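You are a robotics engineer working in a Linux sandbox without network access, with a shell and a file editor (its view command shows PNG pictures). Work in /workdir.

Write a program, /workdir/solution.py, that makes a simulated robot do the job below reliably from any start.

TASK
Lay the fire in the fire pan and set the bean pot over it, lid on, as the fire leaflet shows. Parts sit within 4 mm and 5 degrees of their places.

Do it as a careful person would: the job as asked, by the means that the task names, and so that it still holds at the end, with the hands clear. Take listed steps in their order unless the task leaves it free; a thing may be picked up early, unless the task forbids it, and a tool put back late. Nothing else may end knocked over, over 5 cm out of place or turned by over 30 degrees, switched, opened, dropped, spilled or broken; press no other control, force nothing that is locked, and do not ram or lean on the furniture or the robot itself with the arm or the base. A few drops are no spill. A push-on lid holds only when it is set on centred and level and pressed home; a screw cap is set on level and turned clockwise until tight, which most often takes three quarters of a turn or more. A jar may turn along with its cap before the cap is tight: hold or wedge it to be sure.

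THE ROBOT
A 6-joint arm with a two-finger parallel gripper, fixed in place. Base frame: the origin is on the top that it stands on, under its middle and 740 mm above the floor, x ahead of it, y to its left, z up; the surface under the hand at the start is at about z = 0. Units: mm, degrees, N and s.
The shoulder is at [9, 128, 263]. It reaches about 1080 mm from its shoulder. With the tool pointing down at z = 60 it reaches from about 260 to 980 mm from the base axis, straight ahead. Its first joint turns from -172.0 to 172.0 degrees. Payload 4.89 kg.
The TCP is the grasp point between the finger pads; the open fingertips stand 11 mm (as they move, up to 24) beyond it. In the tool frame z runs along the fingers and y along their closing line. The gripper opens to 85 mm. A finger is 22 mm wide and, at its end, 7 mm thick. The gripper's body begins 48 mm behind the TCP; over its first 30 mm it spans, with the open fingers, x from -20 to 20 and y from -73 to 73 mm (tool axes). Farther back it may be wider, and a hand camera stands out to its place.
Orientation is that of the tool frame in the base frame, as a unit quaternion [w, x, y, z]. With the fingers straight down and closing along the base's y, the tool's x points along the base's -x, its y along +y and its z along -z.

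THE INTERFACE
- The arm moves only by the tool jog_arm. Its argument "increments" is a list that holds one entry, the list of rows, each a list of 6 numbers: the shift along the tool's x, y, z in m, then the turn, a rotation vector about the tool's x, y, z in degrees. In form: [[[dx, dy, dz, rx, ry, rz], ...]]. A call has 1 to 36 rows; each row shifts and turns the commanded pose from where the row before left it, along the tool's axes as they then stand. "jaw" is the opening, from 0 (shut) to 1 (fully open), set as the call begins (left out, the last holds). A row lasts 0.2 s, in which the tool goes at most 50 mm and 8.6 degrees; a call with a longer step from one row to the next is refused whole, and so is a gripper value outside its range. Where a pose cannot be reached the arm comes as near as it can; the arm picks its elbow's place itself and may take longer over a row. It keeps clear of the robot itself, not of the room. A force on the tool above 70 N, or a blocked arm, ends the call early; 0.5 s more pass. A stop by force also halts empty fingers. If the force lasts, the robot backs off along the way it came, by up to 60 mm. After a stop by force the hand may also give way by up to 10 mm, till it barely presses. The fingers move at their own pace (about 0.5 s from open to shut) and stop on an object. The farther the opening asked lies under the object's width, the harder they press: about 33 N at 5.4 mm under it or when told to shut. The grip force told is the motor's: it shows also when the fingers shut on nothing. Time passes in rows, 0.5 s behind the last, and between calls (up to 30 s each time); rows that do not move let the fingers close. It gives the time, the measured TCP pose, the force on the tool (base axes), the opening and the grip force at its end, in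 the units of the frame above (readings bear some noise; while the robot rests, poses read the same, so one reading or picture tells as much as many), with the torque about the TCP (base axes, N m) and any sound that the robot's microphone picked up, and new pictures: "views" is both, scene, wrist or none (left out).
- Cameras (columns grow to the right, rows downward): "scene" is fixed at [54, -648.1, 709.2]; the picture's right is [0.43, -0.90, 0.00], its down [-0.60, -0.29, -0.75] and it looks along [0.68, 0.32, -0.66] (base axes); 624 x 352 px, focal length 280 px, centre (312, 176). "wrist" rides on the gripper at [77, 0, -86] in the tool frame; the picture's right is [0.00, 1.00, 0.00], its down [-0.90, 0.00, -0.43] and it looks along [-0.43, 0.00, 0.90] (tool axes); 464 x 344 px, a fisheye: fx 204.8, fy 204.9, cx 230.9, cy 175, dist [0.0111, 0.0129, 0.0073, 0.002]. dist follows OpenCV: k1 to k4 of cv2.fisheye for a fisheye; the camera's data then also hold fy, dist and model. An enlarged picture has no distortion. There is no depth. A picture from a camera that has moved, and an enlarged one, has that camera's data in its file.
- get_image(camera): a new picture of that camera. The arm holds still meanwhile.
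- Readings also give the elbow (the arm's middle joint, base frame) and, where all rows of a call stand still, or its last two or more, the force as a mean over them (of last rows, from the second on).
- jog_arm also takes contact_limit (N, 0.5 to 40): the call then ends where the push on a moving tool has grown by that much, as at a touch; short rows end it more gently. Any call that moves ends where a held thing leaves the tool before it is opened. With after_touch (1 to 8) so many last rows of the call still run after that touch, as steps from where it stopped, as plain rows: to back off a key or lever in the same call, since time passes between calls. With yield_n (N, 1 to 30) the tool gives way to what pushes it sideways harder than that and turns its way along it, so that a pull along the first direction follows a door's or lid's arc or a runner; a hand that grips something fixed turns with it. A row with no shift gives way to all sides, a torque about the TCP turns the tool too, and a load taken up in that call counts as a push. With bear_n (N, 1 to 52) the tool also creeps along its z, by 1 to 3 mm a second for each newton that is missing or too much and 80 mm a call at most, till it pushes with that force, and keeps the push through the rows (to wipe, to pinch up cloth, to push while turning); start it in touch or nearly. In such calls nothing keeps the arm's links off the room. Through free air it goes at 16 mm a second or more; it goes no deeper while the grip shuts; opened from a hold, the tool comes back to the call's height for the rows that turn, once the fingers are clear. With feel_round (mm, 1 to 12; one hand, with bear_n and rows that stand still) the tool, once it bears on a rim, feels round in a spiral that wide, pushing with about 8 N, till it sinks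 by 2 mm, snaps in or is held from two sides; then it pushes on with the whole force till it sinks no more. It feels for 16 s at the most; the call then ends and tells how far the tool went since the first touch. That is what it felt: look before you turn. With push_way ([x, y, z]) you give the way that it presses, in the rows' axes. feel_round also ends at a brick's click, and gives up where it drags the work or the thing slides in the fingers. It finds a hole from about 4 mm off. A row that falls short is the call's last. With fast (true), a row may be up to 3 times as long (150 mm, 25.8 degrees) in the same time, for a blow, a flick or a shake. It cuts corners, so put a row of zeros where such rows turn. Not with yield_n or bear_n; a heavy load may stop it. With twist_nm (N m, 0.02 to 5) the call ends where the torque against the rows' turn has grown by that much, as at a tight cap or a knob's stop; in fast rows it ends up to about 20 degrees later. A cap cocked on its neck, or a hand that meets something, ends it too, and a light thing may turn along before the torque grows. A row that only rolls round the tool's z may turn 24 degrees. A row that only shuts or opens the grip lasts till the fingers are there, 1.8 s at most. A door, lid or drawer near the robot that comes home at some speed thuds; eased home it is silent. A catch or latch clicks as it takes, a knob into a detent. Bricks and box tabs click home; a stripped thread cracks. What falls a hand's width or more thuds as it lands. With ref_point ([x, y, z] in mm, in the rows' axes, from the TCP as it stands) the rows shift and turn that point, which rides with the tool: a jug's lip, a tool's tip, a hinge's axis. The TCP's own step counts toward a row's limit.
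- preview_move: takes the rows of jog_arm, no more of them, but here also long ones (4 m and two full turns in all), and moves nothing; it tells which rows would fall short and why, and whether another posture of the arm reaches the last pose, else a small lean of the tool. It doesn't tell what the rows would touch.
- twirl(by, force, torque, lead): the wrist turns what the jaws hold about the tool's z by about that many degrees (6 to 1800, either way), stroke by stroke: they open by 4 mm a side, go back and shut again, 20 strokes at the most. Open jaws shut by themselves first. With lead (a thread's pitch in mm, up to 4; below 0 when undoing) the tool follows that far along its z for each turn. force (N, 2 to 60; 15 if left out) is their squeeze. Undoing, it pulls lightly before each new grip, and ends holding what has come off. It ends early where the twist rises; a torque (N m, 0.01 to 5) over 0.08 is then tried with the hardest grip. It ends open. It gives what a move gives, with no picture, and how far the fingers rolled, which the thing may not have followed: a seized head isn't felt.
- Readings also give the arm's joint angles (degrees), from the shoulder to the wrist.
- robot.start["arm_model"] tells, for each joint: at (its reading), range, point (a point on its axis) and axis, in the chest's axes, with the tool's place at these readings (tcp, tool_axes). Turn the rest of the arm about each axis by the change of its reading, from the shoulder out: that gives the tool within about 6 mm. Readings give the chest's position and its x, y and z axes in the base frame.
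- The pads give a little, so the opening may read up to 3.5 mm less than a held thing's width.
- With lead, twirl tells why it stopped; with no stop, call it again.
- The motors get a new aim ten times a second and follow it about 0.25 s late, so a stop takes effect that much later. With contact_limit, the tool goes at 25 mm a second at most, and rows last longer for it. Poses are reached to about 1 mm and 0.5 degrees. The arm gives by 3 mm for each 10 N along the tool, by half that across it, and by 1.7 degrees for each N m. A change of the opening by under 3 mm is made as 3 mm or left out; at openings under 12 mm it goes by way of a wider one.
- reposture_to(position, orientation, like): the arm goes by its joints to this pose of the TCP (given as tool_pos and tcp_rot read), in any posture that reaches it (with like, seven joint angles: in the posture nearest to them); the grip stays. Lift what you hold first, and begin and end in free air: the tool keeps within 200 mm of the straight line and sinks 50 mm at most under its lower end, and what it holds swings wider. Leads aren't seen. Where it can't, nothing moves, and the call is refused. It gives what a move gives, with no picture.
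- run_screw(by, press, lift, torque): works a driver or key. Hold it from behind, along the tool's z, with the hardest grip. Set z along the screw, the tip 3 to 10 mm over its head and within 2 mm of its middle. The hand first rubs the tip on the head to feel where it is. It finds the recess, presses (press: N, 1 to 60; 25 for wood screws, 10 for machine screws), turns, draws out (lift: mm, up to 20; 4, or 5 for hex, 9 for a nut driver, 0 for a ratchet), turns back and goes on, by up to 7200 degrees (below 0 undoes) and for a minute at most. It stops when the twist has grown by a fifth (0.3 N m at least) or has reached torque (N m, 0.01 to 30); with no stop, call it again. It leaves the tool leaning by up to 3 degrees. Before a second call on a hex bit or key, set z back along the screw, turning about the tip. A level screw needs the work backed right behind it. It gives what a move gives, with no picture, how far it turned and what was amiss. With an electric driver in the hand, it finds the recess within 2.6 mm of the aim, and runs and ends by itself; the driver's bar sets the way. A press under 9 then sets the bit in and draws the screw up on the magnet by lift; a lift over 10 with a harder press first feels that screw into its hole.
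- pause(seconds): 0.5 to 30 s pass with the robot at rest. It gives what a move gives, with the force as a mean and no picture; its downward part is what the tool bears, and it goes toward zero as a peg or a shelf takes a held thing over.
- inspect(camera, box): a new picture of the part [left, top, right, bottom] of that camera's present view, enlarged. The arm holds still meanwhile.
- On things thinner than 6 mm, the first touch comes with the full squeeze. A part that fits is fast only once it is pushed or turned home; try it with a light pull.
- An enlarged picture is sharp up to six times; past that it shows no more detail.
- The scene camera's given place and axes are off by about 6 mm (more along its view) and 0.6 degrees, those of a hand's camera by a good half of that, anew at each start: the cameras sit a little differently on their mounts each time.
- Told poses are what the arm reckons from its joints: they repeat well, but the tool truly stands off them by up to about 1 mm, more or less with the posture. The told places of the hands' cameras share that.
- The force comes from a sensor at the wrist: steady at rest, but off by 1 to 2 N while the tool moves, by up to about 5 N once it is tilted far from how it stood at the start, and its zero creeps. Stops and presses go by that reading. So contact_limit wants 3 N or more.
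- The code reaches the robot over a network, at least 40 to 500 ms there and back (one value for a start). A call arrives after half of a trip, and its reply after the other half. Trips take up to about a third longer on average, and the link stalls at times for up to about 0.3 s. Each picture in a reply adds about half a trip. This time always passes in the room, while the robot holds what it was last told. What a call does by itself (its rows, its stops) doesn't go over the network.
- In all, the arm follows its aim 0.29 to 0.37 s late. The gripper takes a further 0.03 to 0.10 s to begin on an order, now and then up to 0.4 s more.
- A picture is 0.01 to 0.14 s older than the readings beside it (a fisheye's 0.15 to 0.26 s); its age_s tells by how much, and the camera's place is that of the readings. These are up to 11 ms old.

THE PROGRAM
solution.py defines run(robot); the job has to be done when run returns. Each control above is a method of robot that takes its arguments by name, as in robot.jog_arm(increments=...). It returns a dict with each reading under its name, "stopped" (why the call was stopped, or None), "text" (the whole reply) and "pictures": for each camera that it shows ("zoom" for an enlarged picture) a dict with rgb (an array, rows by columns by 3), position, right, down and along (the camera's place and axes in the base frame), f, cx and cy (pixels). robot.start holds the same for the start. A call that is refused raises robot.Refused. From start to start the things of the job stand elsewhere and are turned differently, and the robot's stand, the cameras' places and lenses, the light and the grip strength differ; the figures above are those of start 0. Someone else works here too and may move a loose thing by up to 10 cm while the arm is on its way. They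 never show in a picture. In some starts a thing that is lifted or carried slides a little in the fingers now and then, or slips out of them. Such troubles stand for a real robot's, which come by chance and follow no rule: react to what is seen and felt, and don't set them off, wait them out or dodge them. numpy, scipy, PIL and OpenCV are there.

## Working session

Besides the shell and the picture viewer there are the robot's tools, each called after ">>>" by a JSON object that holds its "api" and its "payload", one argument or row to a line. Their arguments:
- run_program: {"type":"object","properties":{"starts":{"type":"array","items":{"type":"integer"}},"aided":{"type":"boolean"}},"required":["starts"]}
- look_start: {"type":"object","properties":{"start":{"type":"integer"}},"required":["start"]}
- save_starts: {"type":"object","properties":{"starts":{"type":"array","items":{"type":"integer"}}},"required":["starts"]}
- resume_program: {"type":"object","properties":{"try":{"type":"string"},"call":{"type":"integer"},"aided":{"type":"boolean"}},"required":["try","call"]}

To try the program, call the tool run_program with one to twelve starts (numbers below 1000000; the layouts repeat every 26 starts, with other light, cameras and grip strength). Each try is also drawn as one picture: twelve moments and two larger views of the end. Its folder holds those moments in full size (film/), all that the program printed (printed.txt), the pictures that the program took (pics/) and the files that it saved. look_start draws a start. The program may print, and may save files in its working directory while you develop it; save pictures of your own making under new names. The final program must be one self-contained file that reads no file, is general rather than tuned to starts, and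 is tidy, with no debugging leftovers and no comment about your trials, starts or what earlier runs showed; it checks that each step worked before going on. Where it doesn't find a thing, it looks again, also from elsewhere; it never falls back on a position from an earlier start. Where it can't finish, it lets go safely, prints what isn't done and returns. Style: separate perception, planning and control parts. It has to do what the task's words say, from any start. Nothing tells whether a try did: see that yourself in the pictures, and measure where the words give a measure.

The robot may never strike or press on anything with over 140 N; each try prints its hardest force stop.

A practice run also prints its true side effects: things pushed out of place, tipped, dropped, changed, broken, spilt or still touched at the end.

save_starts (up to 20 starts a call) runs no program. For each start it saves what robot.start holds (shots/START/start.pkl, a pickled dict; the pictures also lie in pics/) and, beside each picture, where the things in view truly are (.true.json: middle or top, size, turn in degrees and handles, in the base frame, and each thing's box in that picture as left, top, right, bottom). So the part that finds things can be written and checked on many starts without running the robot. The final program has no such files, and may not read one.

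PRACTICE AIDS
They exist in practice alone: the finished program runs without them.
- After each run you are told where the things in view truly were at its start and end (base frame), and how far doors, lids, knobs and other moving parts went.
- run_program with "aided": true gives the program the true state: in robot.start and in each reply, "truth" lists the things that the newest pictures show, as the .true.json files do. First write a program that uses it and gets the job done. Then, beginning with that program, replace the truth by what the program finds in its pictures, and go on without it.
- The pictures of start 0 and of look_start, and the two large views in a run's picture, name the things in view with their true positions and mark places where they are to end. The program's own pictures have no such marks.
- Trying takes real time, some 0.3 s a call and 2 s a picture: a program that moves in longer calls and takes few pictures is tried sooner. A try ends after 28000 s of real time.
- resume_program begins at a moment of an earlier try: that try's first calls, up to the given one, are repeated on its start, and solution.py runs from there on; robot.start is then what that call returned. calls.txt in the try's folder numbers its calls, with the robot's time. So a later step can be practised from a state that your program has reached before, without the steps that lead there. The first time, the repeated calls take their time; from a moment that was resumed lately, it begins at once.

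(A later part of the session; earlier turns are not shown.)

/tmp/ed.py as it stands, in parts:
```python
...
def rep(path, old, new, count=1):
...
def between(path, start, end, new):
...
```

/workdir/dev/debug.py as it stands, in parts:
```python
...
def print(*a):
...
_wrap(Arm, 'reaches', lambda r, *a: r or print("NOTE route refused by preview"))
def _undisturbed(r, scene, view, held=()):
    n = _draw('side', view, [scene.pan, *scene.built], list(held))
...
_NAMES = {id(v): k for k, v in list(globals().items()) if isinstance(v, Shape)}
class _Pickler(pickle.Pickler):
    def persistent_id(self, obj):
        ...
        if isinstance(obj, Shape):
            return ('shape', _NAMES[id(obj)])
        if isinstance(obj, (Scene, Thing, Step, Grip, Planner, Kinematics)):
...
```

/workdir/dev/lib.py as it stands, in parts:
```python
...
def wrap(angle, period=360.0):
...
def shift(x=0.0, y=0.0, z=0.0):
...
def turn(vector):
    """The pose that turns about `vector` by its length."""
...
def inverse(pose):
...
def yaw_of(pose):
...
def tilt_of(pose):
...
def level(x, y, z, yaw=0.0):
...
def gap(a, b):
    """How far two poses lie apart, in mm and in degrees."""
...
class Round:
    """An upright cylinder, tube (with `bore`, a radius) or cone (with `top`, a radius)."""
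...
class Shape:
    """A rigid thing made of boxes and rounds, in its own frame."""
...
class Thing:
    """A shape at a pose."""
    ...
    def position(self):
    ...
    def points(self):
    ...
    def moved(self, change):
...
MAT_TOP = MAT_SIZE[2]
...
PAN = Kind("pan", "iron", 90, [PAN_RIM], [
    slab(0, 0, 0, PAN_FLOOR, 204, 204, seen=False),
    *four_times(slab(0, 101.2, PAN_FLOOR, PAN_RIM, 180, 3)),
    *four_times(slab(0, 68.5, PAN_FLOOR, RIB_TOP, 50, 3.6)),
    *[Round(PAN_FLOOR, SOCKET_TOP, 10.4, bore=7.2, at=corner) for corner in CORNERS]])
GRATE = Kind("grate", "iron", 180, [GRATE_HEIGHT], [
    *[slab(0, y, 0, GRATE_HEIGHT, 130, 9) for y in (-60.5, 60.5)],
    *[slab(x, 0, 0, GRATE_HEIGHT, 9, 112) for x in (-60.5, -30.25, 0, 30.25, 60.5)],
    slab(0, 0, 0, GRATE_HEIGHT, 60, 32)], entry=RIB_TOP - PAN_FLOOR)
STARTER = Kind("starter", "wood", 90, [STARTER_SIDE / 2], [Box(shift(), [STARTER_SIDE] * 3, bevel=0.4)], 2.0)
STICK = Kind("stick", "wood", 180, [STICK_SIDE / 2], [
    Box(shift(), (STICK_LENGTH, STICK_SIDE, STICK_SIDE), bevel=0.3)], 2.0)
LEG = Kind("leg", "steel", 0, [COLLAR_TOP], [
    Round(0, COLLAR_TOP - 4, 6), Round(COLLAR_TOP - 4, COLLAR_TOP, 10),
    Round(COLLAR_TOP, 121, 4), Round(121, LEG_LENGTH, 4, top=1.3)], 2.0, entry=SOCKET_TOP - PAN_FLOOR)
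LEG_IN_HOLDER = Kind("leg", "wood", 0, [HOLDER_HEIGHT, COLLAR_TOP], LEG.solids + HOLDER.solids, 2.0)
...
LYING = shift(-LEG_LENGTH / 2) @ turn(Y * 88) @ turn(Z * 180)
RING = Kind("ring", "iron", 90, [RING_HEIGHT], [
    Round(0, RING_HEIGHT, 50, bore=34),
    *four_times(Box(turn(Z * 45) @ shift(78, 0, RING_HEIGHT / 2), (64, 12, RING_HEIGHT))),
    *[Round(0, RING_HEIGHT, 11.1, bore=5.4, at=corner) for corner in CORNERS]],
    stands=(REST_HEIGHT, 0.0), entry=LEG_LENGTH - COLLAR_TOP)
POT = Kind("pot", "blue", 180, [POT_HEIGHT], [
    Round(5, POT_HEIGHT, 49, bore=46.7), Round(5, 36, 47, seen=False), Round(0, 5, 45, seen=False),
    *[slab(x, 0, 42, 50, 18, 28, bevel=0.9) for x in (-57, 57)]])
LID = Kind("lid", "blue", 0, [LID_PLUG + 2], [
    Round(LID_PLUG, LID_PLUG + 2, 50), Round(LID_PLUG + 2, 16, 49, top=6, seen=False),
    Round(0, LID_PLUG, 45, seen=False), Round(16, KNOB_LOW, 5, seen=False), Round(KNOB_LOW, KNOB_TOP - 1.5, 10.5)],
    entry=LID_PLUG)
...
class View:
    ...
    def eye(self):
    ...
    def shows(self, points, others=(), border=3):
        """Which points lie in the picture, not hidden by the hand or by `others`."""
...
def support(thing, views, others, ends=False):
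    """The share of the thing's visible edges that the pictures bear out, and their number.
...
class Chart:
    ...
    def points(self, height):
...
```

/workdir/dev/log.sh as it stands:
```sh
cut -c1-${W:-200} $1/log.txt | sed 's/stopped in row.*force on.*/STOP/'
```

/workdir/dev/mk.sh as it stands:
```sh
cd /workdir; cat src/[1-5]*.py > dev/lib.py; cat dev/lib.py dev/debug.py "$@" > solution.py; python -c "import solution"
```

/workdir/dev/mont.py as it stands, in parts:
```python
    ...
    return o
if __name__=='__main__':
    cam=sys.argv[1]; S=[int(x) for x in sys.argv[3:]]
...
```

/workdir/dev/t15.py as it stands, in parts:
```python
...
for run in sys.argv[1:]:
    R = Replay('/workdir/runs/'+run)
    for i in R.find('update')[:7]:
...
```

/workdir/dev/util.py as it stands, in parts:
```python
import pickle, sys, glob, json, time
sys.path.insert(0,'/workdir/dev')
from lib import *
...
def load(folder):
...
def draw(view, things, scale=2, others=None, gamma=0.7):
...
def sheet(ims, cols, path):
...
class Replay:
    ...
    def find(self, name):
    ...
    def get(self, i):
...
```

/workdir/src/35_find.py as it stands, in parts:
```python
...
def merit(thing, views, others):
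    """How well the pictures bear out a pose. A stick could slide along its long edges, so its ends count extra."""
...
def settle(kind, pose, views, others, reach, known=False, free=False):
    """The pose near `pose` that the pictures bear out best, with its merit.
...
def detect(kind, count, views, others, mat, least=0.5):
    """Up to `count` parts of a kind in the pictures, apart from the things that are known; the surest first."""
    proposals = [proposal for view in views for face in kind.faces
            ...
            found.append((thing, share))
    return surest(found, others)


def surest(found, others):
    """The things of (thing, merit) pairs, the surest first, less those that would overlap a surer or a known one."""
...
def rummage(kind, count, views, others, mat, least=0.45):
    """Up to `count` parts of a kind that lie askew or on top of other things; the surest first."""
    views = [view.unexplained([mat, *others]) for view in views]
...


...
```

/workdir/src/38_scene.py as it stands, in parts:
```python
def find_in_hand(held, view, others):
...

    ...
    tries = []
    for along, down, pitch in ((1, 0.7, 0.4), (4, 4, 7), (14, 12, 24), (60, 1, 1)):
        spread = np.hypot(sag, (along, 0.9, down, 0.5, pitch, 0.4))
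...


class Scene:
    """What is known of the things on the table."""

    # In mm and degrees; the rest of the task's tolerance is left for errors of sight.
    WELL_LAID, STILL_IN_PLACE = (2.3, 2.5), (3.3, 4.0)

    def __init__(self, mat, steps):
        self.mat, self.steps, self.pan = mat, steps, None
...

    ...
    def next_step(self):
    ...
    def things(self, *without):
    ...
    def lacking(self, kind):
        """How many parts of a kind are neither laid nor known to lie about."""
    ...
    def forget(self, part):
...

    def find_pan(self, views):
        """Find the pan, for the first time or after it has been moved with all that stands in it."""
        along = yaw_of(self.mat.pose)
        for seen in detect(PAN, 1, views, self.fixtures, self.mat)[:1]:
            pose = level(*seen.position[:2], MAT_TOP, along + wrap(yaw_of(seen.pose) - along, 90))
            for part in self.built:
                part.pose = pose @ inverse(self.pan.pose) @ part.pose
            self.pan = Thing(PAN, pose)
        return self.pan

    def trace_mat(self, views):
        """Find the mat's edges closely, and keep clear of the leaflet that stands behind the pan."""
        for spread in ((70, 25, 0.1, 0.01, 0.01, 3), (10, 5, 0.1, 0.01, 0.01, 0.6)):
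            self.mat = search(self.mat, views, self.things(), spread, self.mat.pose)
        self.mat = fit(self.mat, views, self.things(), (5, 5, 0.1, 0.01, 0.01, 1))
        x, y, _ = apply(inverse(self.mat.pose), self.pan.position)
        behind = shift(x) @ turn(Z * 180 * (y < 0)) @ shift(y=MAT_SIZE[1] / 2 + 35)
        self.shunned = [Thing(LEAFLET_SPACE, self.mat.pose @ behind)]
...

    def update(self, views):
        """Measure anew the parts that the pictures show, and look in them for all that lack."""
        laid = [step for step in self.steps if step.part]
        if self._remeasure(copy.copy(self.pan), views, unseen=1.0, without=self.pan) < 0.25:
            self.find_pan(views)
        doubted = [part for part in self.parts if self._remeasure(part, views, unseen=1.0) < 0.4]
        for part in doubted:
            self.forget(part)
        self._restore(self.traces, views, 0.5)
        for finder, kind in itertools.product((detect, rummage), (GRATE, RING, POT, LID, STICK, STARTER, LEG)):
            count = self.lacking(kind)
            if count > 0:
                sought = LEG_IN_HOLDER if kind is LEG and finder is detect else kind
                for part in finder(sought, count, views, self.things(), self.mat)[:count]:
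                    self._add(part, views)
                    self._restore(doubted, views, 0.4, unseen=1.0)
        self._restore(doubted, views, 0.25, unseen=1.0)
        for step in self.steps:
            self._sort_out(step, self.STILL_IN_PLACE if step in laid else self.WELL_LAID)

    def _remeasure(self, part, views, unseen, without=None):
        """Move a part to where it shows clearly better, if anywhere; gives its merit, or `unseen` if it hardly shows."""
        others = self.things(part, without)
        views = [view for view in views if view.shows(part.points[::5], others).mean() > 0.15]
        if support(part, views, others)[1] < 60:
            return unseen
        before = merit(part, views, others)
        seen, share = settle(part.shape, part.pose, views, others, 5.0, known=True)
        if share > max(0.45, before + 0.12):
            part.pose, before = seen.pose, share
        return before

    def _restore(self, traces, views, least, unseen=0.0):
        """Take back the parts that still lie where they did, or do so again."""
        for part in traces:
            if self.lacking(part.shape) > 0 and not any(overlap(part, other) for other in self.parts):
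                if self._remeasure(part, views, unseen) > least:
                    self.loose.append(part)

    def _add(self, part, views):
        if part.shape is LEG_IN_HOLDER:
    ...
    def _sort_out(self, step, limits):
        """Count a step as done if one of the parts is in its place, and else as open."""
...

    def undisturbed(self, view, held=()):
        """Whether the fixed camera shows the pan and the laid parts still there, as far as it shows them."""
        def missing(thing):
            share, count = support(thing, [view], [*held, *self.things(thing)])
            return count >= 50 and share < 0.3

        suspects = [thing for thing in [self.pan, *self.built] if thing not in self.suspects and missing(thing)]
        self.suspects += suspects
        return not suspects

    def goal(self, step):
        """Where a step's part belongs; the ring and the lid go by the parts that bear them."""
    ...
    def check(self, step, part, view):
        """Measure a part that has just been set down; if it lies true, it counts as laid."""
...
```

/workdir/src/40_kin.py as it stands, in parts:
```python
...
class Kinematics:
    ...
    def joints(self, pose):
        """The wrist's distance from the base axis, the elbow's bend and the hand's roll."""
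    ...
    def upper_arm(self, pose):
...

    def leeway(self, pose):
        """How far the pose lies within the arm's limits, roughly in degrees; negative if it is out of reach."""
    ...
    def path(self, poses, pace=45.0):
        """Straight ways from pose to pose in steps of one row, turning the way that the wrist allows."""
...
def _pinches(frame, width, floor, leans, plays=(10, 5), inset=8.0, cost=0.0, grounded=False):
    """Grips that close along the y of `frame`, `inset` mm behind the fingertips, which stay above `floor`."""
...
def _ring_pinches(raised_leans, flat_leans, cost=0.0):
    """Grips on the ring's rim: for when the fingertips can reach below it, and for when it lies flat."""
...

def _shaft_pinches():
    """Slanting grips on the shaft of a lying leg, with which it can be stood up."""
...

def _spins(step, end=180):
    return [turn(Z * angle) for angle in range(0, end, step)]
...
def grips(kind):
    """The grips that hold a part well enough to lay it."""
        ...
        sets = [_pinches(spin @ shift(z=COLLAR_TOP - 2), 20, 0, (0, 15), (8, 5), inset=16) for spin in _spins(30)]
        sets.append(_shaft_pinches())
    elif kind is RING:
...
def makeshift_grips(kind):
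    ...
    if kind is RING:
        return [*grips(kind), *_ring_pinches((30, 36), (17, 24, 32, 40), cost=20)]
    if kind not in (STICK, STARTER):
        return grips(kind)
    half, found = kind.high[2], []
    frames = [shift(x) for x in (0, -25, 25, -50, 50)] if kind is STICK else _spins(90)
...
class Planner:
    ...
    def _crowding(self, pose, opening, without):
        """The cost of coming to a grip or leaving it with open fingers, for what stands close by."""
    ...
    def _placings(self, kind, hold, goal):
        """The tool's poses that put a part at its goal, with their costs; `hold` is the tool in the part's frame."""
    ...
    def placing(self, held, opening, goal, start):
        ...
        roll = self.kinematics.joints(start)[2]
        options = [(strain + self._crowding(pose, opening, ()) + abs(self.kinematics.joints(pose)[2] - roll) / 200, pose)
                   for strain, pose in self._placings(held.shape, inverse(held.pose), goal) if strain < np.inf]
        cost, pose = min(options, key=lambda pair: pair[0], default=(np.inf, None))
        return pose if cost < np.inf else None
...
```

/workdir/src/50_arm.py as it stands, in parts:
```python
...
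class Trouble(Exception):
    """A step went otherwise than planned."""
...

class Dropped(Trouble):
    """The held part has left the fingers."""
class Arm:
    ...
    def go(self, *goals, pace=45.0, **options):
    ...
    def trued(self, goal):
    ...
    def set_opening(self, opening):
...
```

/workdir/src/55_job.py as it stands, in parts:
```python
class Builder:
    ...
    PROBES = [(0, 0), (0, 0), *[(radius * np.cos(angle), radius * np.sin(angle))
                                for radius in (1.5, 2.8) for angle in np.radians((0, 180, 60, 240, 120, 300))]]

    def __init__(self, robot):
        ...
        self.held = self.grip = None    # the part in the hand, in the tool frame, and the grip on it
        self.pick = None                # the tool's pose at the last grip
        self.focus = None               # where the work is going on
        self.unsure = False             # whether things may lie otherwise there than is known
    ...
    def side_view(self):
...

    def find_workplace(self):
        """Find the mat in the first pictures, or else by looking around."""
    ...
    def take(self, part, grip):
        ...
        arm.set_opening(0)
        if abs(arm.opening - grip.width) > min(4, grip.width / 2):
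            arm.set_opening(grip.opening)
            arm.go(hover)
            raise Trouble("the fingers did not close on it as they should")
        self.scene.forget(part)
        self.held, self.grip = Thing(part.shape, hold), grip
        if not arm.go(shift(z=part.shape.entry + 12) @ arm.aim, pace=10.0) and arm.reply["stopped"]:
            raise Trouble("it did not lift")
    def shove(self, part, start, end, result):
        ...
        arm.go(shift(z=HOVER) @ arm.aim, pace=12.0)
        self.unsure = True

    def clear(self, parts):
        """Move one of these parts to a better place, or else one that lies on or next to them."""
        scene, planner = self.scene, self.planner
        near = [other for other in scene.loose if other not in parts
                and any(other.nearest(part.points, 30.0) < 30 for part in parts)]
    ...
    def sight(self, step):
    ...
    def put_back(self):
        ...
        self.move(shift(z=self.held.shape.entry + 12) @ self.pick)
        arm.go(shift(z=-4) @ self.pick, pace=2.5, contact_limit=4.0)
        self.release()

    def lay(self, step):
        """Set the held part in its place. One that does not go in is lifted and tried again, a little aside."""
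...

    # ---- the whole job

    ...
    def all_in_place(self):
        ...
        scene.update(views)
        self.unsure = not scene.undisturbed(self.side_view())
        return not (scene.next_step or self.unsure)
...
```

```bash
cd /workdir && for s in 0 3; do python dev/sum.py runs/026_start$s | cut -c1-130 | grep -v "slipped out\|REPLY" | awk '{k=$2$3$4$5; if (k!=p) print; p=k}' | head -30; done
```

```text
# runs/026_start0
 206 NOTE INJECT stick row 7/9 at [543. 82. 83.]
 212 NOTE clear [('stick', 542, 87, 54), ('stick', 595, 156, 36)]
 322 NOTE INJECT stick row 1/1 at [595. 153. 62.]
 538  inhand stick share 0.85 shift [0.22 0.11 4.1 ] rot [ 0.07 3.08 -0.17] tilt 3.3 | est-true [-0.4 -0.61 0.85] -0.0 T4
 599 NOTE INJECT leg row 3/3 at [512. 195. 137.]
 796  proud 26.1
 799  inhand leg share 0.64 shift [-0.91 0.71 -0.5 ] rot [-0.1 0.09 -0.08] tilt 0.3 | est-true [19.36 1.33 -2.08] -0.0 T22
 803  proud 27.0
 806  inhand leg share 0.63 shift [-0.04 0.29 -0.2 ] rot [-0.2 0.17 -0.06] tilt 0.2 | est-true [19.19 1.89 -1.46] 0.0 T22
 810  proud 27.1
 812  inhand leg share 0.63 shift [ 0.14 0.06 -0.07] rot [-0.04 0.1 -0.01] tilt 0.3 | est-true [20.06 1.91 -1.89] -0.0 T22
 817  proud 27.4
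 819  inhand leg share 0.63 shift [ 0.06 -0.04 -0.21] rot [ 0.01 0.12 -0.1 ] tilt 0.4 | est-true [19.44 1.17 -1.88] 0.0 T22
 824  proud 27.4
 826  inhand leg share 0.61 shift [0.49 0.09 0.05] rot [-0.24 0.07 0.08] tilt 0.5 | est-true [18.72 1.39 -1.74] 0.0 T22
 831  proud 26.9
 833  inhand leg share 0.62 shift [0.6 0.62 0.08] rot [-0.21 0.12 -0.02] tilt 0.3 | est-true [17.65 1.86 -1.1 ] 0.0 T20
 838  proud 26.6
 840  inhand leg share 0.62 shift [0.36 0.56 0.05] rot [-0.11 0.09 0.05] tilt 0.4 | est-true [17.11 1.59 -1.24] -0.0 T19
 845  proud 27.3
 847  inhand leg share 0.64 shift [ 0.08 -1.27 -0. ] rot [0.49 0.06 0.04] tilt 0.8 | est-true [17.59 1.67 -0.76] 0.0 T20
 852  proud 28.3
 854  inhand leg share 0.63 shift [-0.34 0.66 -0.31] rot [-0.24 0.13 0.02] tilt 0.2 | est-true [21.37 1.46 -2.73] -0.0 T25
 860  proud 20.6
 862  inhand leg share 0.64 shift [-0.11 -0.07 -0.18] rot [-0.11 0.11 0. ] tilt 0.3 | est-true [22.01 1.16 -1.65] -0.0 T24
 866  proud 27.9
 869  inhand leg share 0.63 shift [0.38 0.24 0.13] rot [-0.01 0.04 0.03] tilt 0.3 | est-true [20.88 2.18 -1.67] -0.0 T24
 873  proud 27.6
 875  inhand leg share 0.63 shift [0.43 0.11 0.05] rot [-0.1 0.13 0.01] tilt 0.2 | est-true [21.3 2.08 -1.73] -0.0 T24
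# runs/026_start3
 237 NOTE INJECT stick row 7/10 at [668. 12. 93.]
 458 NOTE INJECT leg row 1/3 at [458. 161. 124.]
 651 NOTE clear [('stick', 500, 113, 50), ('leg', 583, 29, 27), ('stick', 633, 113, 54), ('stick', 633, 117, 90), ('stick', 594, 7
 706 NOTE INJECT stick row 9/12 at [755. 118. 124.]
 712 NOTE clear [('stick', 500, 113, 50), ('leg', 583, 29, 27), ('stick', 633, 113, 54), ('stick', 594, 75, 72), ('stick', 596, 15
 805 NOTE INJECT stick row 1/13 at [633. 113. 97.]
 810 NOTE clear [('stick', 500, 113, 50), ('leg', 583, 29, 27), ('stick', 633, 113, 54)]
 893 NOTE clear [('leg', 583, 29, 27)]
 896 TROUBLE a stick of layer 2 - no grip on it is free t=895.7
 896 NOTE clear [('leg', 583, 29, 27)]
 911 TROUBLE a stick of layer 2 - no grip on it is free t=910.7
 911 NOTE clear [('leg', 583, 29, 27)]
 945 TROUBLE a stick of layer 2 - no grip on it is free t=945.0
 945 NOTE clear [('leg', 583, 29, 27)]
 1111 TROUBLE a stick of layer 2 - no grip on it is free t=1110.6
 1111 NOTE clear [('leg', 583, 29, 27)]
 1176 TROUBLE a stick of layer 2 - no grip on it is free t=1176.5
 1176 NOTE clear [('leg', 583, 29, 27)]
 1213 TROUBLE a stick of layer 2 - no grip on it is free t=1212.7
 1219 SCORE gra 1.1/0 sta 0.0/0 sti 0.0/0 sti 1.0/0 sti 1.4/-2 sti ? sti ? sti ? sti ? sti ? leg 1.0/-0 leg 0.1/-0 leg ? leg ? rin
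```

```bash
cd /workdir && W=190 sh dev/log.sh runs/026_start0 | awk '/INJECT leg/,/t=803/' | grep -v "^    touch\|drift" | cut -c1-420 | head -24; grep -n "update" runs/026_start0/log.txt | sed -n 6,9p | sed 's/ring.*lid \[[^]]*\];//' | cut -c1-260
```

```text
NOTE INJECT leg row 3/3 at [512. 195. 137.]
TROUBLE a leg - it slipped out of the fingers t=604.7
  [104] update 4 cpu=98 built 11 lacking 1: ring [280, 122, 25]; pot [974, 199, 40]; lid [263, -55, 30]; leg [430, 32, 76]; leg [430, 197, 76]
  [108] update 4 cpu=118 built 11 lacking 1: ring [278, 122, 25]; pot [974, 199, 40]; lid [263, -55, 30]; leg [430, 32, 76]; leg [430, 197, 76]
  [112] update 4 cpu=136 built 11 lacking 1: ring [280, 122, 25]; pot [974, 199, 40]; lid [265, -55, 30]; leg [430, 32, 76]; leg [430, 197, 76]
  [116] update 4 cpu=154 built 11 lacking 1: ring [280, 122, 25]; pot [974, 199, 40]; lid [265, -55, 30]; leg [430, 32, 76]; leg [430, 197, 76]
  [120] update 4 cpu=171 built 11 lacking 1: ring [280, 122, 25]; pot [974, 199, 40]; lid [265, -55, 30]; leg [430, 32, 76]; leg [430, 197, 76]
== leg t=755.9 cpu=171: [429.54  31.58  12.  ] yaw -0.1 tilt 0.0 grip at [ -0.     0.   116.24] lean 0 open 36 joints [370.98 141.93  13.77]
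  [121] confirm leg True [430.65  32.63  12.  ] yaw -0.1 tilt 0.0 sup [0.89] | est-true [ 0.8  -0.37  0.  ] -0.0 T0
  [122] confirm leg True [430.39  31.62  12.  ] yaw -0.1 tilt 0.0 sup [0.74, 0.91] | est-true [ 0.54 -1.38  0.  ] 0.0 T0
    shut 1 True t=783.8 at [430.4  30.9 128.6] err [-0.03 -1.36  0.82] w=19.7 F=[0.4, 0.3, 1.1]
  [123] side True pan 0.58/468 sti 0.53/86 sti 0.71/144 sti 0.51/144 leg 0.68/112
  inhand leg share 0.71 shift [-0.24 -1.97 -0.2 ] rot [ 0.8  -0.01 -0.12] world [511.64 191.8   72.81] yaw 30.4 tilt 0.9 | est-true [ 9.91  1.9  -0.2 ] 0.0 T11
  inhand leg share 0.73 shift [-0.13 -1.58 -0.36] rot [ 0.7   0.1  -0.01] world [511.9  192.58  57.43] yaw 30.4 tilt 1.0 | est-true [12.15  0.82 -0.58] -0.0 T14
  proud 26.1
  inhand leg share 0.64 shift [-0.91  0.71 -0.5 ] rot [-0.1   0.09 -0.08] world [512.99 195.49  56.92] yaw 29.9 tilt 0.3 | est-true [19.36  1.33 -2.08] -0.0 T22
112:  [56] update 4 cpu=68 built 4 lacking 0:  stick [790, 10, 21]; stick [791, -89, 23] T3; stick [947, -41, 21]; stick [1017, 47, 23] T10; stick [948, -90, 21]; leg [430, 87, 76]; leg [430, 142, 76]; leg [430, 32, 76]; leg [430, 197, 76]; stick [534, -17, 21
225:  [104] update 4 cpu=98 built 11 lacking 1:  leg [430, 32, 76]; leg [430, 197, 76]
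226:  [108] update 4 cpu=118 built 11 lacking 1:  leg [430, 32, 76]; leg [430, 197, 76]
227:  [112] update 4 cpu=136 built 11 lacking 1:  leg [430, 32, 76]; leg [430, 197, 76]
```

```bash
cd /workdir && cat > /tmp/e6.py <<'E'
import sys; sys.path.insert(0,'/workdir/dev')
from ed import *
F='src/35_find.py'
rep(F,'''    """Up to `count` parts of a kind in the pictures, apart from the things that are known; the surest first."""''','''    """Parts of a kind that lie on the mat or the table, apart from the things that are known, as (thing, merit)."""''')
rep(F,'''    """Up to `count` parts of a kind that lie askew or on top of other things; the surest first."""''','''    """Parts of a kind that lie askew or on top of other things, as (thing, merit)."""''')
rep(F,"    return surest(found, others)\n","    return found\n",2)
S='src/38_scene.py'
between(S,'    def find_pan(self','    def trace_mat','''    def find_pan(self, views):
        """Find the pan, or measure it anew. Where it has been moved, all that stands in it has gone along."""
        if self.pan:
            pan = copy.copy(self.pan)
            found = [(pan, self._remeasure(pan, views, self.things(self.pan), unseen=1.0))]
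        if not self.pan or found[0][1] < 0.5:
            found = [*(found if self.pan else []), *detect(PAN, 1, views, self.fixtures, self.mat, least=0.4)]
        along = yaw_of(self.mat.pose)
        for seen in surest(found, [])[:1]:
            pose = level(*seen.position[:2], MAT_TOP, along + wrap(yaw_of(seen.pose) - along, 90))
            for part in self.built:
                part.pose = pose @ inverse(self.pan.pose) @ part.pose
            if not self.pan or gap(pose, self.pan.pose)[0] > 0.01:
                self.pan = Thing(PAN, pose)
        return self.pan

''')
between(S,'    def update(self, views):','    def _add(self','''    def update(self, views):
        """Measure anew the parts that the pictures show, and look in them for all that lack or are in doubt."""
        self.find_pan(views)
        laid, present = [step for step in self.steps if step.part], self.parts
        for (finder, sure), kind in itertools.product(((detect, 0.75), (rummage, 0.45)), self.LARGEST_FIRST):
            doubted = [part for part in self.parts
                       if part.shape is kind and self._remeasure(part, views, self.things(part), unseen=1.0) < sure]
            found = self._likely_places(kind, views, doubted, present) if doubted or self.lacking(kind) else []
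            for part in doubted:
                self.forget(part)
            if count := self.lacking(kind):
                sought = LEG_IN_HOLDER if kind is LEG and finder is detect else kind
                found += finder(sought, count, views, self.things(), self.mat)
                for part in surest(found, self.parts)[:count]:
                    self._add(part, views)
        for step in self.steps:
            self._sort_out(step, self.STILL_IN_PLACE if step in laid else self.WELL_LAID)

    def _remeasure(self, thing, views, others, unseen):
        """Move a thing to where it shows clearly better, if anywhere; gives its merit, or `unseen` if it hardly shows."""
        views = [view for view in views if view.shows(thing.points[::5], others).mean() > 0.15]
        if support(thing, views, others)[1] < 60:
            return unseen
        before = merit(thing, views, others)
        seen, share = settle(thing.shape, thing.pose, views, others, 6.0, known=True)
        if share > max(0.45, before + 0.1):
            thing.pose, before = seen.pose, share
        return before

    def _likely_places(self, kind, views, doubted, present):
        """Parts where they were last known, where they once lay and where they belong, as (thing, merit)."""
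        goals = [Thing(kind, self.goal(step)) for step in self.steps
                 if step.kind is kind and not step.part and step.tier <= self.next_step.tier]
        found = []
        for part in [*doubted, *(trace for trace in self.traces if trace.shape is kind and trace not in self.parts), *goals]:
            share = self._remeasure(part, views, self.things(part), unseen=0.6 * (part in present))
            if share > (0.3 if part in present else 0.5):
                found.append((part, share + 0.06 * (part in present)))
        return found

''')
rep(S,'''    WELL_LAID, STILL_IN_PLACE = (2.3, 2.5), (3.3, 4.0)
''','''    WELL_LAID, STILL_IN_PLACE = (2.3, 2.5), (3.3, 4.0)
    LARGEST_FIRST = (GRATE, RING, POT, LID, STICK, STARTER, LEG)
''')
between(S,'        def missing(thing):','    def goal(self','''        def missing(thing):
            around = [*others, *self.things(thing)]
            return support(thing, [view], around)[1] >= 60 and merit(thing, [view], around) < 0.4

        suspects = [thing for thing in [self.pan, *self.built] if thing not in self.suspects and missing(thing)]
        self.suspects += suspects
        return not suspects

''')
rep(S,"def undisturbed(self, view, held=()):","def undisturbed(self, view, others):")
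rep(S,"(4, 4, 7), (14, 12, 24), (60, 1, 1)):","(4, 4, 7), (4, 3, 30), (14, 12, 24), (60, 1, 1)):")

K='src/40_kin.py'
rep(K,'''    def leeway(self, pose):''','''    def body(self, pose, elbow):
        """The arm without the hand, roughly, as things that may hide something."""
        limbs = self.limbs(pose)
        balls = [Round(z - 70, z + 70, 70, at=(x, y)) for x, y, z in [*limbs[::2], *np.linspace(limbs[-1], elbow, 8)]]
        return [self.upper_arm(pose), Thing(Shape(balls, grain=140.0), np.eye(4))]

    def leeway(self, pose):''')
rep(K,'''        return [*grips(kind), *_ring_pinches((30, 36), (17, 24, 32, 40), cost=20)]
''','''        return [*grips(kind), *_ring_pinches((30, 36), (17, 24, 32, 40), cost=20)]
    if kind is LEG:
        return [*grips(kind), *_shaft_pinches((0, -18, 18, -36, -52), (0, 20, 40), (0, -15, 15, -30, 30))]
''')
between(K,'def _shaft_pinches():','def _spins','''def _shaft_pinches(places, slants, cants=(0,)):
    """Grips on the shaft of a leg that lies or leans. With one that slants to its foot it can be stood up."""
    for along, cant, (floor, cost) in itertools.product(places, cants, ((-6, 6), (-3, 9))):
        for grip in _pinches(shift(along), 12, floor, slants, (8, 4, 2.5), cost=cost + abs(along) / 20 + abs(cant) / 8):
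            yield replace(grip, pose=inverse(LYING) @ turn(X * cant) @ grip.pose)


''')
rep(K,"sets.append(_shaft_pinches())","sets.append(grip for grip in _shaft_pinches((0, 12, 24), (35, 45, 55)) if grip.pose[2, 2] < 0)")
rep(K,'''        options = [(strain + self._crowding(pose, opening, ()) + abs(self.kinematics.joints(pose)[2] - roll) / 200, pose)
                   for strain, pose in self._placings(held.shape, inverse(held.pose), goal) if strain < np.inf]
''','''        options = [(strain + min(self._crowding(pose, opening, ()), 30 + self._crowding(shift(z=4) @ pose, opening, ()))
                    + abs(self.kinematics.joints(pose)[2] - roll) / 200, pose)
                   for strain, pose in self._placings(held.shape, inverse(held.pose), goal) if strain < np.inf]
''')

J='src/55_job.py'
rep(J,'''        self.pick = None                # the tool's pose at the last grip
''','''        self.pick = self.origin = None  # the poses of the tool and of the part at the last grip
''')
rep(J,'''    def find_workplace(self):''','''    def undisturbed(self):
        arm, view = self.arm, self.side_view()
        held = [self.held.moved(arm.pose)] if self.held else []
        return self.scene.undisturbed(view, held + arm.kinematics.body(arm.pose, arm.reply["elbow"]))

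    def find_workplace(self):''')
rep(J,'''        if abs(arm.opening - grip.width) > min(4, grip.width / 2):
            arm.set_opening(grip.opening)
            arm.go(hover)
            raise Trouble("the fingers did not close on it as they should")
        self.scene.forget(part)
        self.held, self.grip = Thing(part.shape, hold), grip
''','''        closed_well = abs(arm.opening - grip.width) < min(4, grip.width / 2)
        if not (closed_well and self.undisturbed()):
            arm.set_opening(grip.opening)
            arm.go(hover)
            raise Disturbed() if closed_well else Trouble("the fingers did not close on it as they should")
        self.scene.forget(part)
        self.held, self.grip, self.origin = Thing(part.shape, hold), grip, part.pose
''')
rep(J,'''        arm.go(shift(z=-4) @ self.pick, pace=2.5, contact_limit=4.0)
        self.release()
''','''        arm.go(shift(z=-4) @ self.pick, pace=2.5, contact_limit=4.0)
        self.release().pose = self.origin
''')
between(J,'    def lay(self, step):','    # ---- the whole job','''    def line_up(self, step):
        """Bring the held part over its place, again if it has shifted in the fingers; gives its pose for there."""
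        for _ in range(3):
            held, spin = self.held, self.approach(self.scene.goal(step), step.kind.entry + 25)
            if not self.undisturbed():
                raise Disturbed()
            goal = self.sight(step)
            if (np.array(gap(held.pose, self.held.pose)) < (12, 7)).all():
                return goal, spin
        raise Trouble("it does not keep still in the fingers")

    def lay(self, step):
        """Set the held part in its place. One that does not go in is lifted and tried again, a little aside."""
        arm, entry = self.arm, step.kind.entry
        goal, spin = self.line_up(step)
        for probe in self.PROBES if entry else self.PROBES[:1]:
            arm.go(arm.trued(shift(z=entry + 9) @ goal @ spin @ inverse(self.held.pose)), pace=8.0, contact_limit=10.0)
            goal = self.sight(step)
            place = shift(*probe) @ goal @ spin @ inverse(self.held.pose)
            arm.go(arm.trued(shift(z=entry + 4) @ place), pace=8.0, contact_limit=10.0)
            proud = self.lower(place, 6)
            if proud < (min(0.55 * entry, 6) if entry else 9):
                break
            arm.go(shift(z=entry + 9 - min(proud, entry)) @ arm.aim, pace=5.0)
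        else:
            raise Trouble("it does not go into its place")
        aside = (place - arm.pose)[:2, 3]
        if not entry and np.linalg.norm(aside) > 1.2:
            arm.go(shift(z=4) @ arm.aim, shift(*aside, 4) @ arm.aim, pace=4.0)
            arm.go(shift(z=-10) @ arm.aim, pace=1.5, contact_limit=4.0)
        part = self.release()
        if not self.scene.check(step, part, arm.view(part.points)):
            raise Trouble("it does not lie true")

''')
rep(J,"for radius in (1.5, 2.8) for angle in np.radians((0, 180, 60, 240, 120, 300))]]","for radius in (1.8, 2.8) for angle in np.radians((0, 180, 90, 270)) + radius - 1.8]]")
rep(J,"self.unsure = not scene.undisturbed(self.side_view())","self.unsure = not self.undisturbed()")
rep(J,'''        self.unsure = True
        if self.pick is not None:
            self.planner.mishaps.append(self.pick)
''','''        self.unsure = True
        if isinstance(trouble, Disturbed):
            self.focus = self.scene.pan.position
        elif self.pick is not None:
            self.planner.mishaps.append(self.pick)
''')
rep('src/50_arm.py','''class Dropped(Trouble):''','''class Disturbed(Trouble):
    """The pan, or something in it, is no longer where it was."""

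    def __init__(self):
        super().__init__("the pan or a part in it has been moved")


class Dropped(Trouble):''')
D='dev/debug.py'
rep(D,"def _undisturbed(r, scene, view, held=()):","def _undisturbed(r, scene, view, held):")
rep(D,"            return ('shape', _NAMES[id(obj)])","            return ('shape', _NAMES.get(id(obj), 'HOLDER'))")
E
python /tmp/e6.py; sh dev/mk.sh dev/inject.py; cat > dev/t16.py <<'E'
"""replay updates against the truth: t16.py run [indices]"""
from util import *
from multiprocessing import Pool
def truth_at(T, i, n):
    seen = []
    for k, tr in [t for t in T if t[0] <= i][-n:]:
        for t in tr:
            if 'centre' in t and not any(u['name'] == t['name'] and np.linalg.norm(np.subtract(u['centre'], t['centre'])) < 3 for u in seen): seen.append(t)
    return seen
def one(job):
    run, i = job
    R = Replay('/workdir/runs/'+run); T = pickle.load(open(R.folder+'/truths.pkl','rb'))
    (scene, views), _ = R.get(i); tr = truth_at(T, i, len(views))
    t0 = time.process_time(); b0 = len(scene.built)
    scene.update(views); out = []
    for kind in (PAN, *Scene.LARGEST_FIRST):
        mine = [p for p in [scene.pan, *scene.parts] if p.shape is kind]; true = [t for t in tr if t['name'].endswith(kind.name)]
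        d = lambda p, t: np.linalg.norm((p.middle - t['centre'])[:2 if kind is PAN else 3])
        for t in true:
            p = min(mine, key=lambda p: d(p, t), default=None)
            e = d(p, t) if p else 999
            tl = t['tilt'] if kind is LEG else abs(wrap(t['tilt'], 90))
            if e > 3.6 or (kind not in (STARTER,) and abs(tl - tilt_of(p.pose)) > 6):
                out.append(f"{kind.name}{np.int_(t['centre']).tolist()}T{t['tilt']}" + (f" e{e:.0f} T{tilt_of(p.pose):.0f}" if e < 35 else ' MISS'))
        for p in mine:
            if min([d(p, t) for t in true], default=999) > 35 and max(v.shows(p.points[::5], scene.things(p)).mean() for v in views) > 0.5: out.append(f"GHOST {kind.name}{np.int_(p.middle).tolist()}")
    if '-d' in sys.argv: sheet([draw(v, [scene.pan, *scene.parts], 1.3) for v in views[:4]], 2, f'/workdir/pics/u_{i}.jpg')
    return f"{run[4:]} {i} {time.process_time()-t0:.0f}s built {b0}>{len(scene.built)} " + '; '.join(out) if out or len(scene.built) < b0 else None
if __name__ == '__main__':
    cv2.setNumThreads(1)
    jobs = []
    for a in sys.argv[1:]:
        if a.startswith('-'): continue
        run, *idx = a.split(':')
        jobs += [(run, i) for i in (map(int, idx) if idx else Replay('/workdir/runs/'+run).find('update'))]
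    import os
    with Pool(os.cpu_count()) as p: res = p.map(one, jobs, 1)
    last = None
    for r in filter(None, res):
        key = r.split(' ', 3)[3]
        if key != last: print(r[:230])
        last = key
    print(len(jobs), 'updates,', len(list(filter(None, res))), 'with remarks')
E
nproc; cd dev; export OMP_NUM_THREADS=1 OPENBLAS_NUM_THREADS=1; time python t16.py 026_start15 026_start16
```

```text
2
start15 9 14s built 0>0 GHOST pan[545, 164, 29]; GHOST lid[241, -17, 30]; stick[894, -69, 19]T21 e2 T10
start15 21 9s built 0>0 GHOST pan[545, 164, 29]; stick[894, -69, 19]T21 e2 T10
start15 41 8s built 0>0 GHOST pan[545, 164, 29]; stick[894, -69, 19]T21 e2 T9
start15 51 6s built 0>0 GHOST pan[545, 164, 29]; stick[894, -69, 19]T21 e2 T10
start15 61 8s built 0>0 GHOST pan[545, 164, 29]; stick[894, -69, 19]T21 e3 T8
start15 71 5s built 0>0 GHOST pan[545, 164, 29]
start15 91 8s built 0>0 GHOST pan[545, 164, 29]; stick[894, -69, 19]T21 e2 T10
start16 9 14s built 0>0 GHOST pan[594, 112, 29]; GHOST lid[295, -103, 30]
start16 21 22s built 0>0 GHOST pan[594, 112, 29]
start16 46 5s built 1>1 GHOST pan[594, 112, 29]; GHOST lid[295, -103, 30]
start16 60 8s built 1>1 GHOST pan[604, 143, 29]
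start16 74 8s built 1>1 GHOST pan[608, 155, 29]
start16 168 21s built 5>4 GHOST pan[608, 155, 29]; grate[610, 157, 22]T0 MISS; ring[280, 123, 25]T0 e4 T0
start16 277 31s built 10>10 GHOST pan[608, 155, 29]
start16 333 4s built 13>13 GHOST lid[295, -103, 30]
start16 377 15s built 13>13 GHOST pan[608, 155, 29]
29 updates, 26 with remarks
real	2m42.616s
user	5m19.689s
sys	0m1.502s
```

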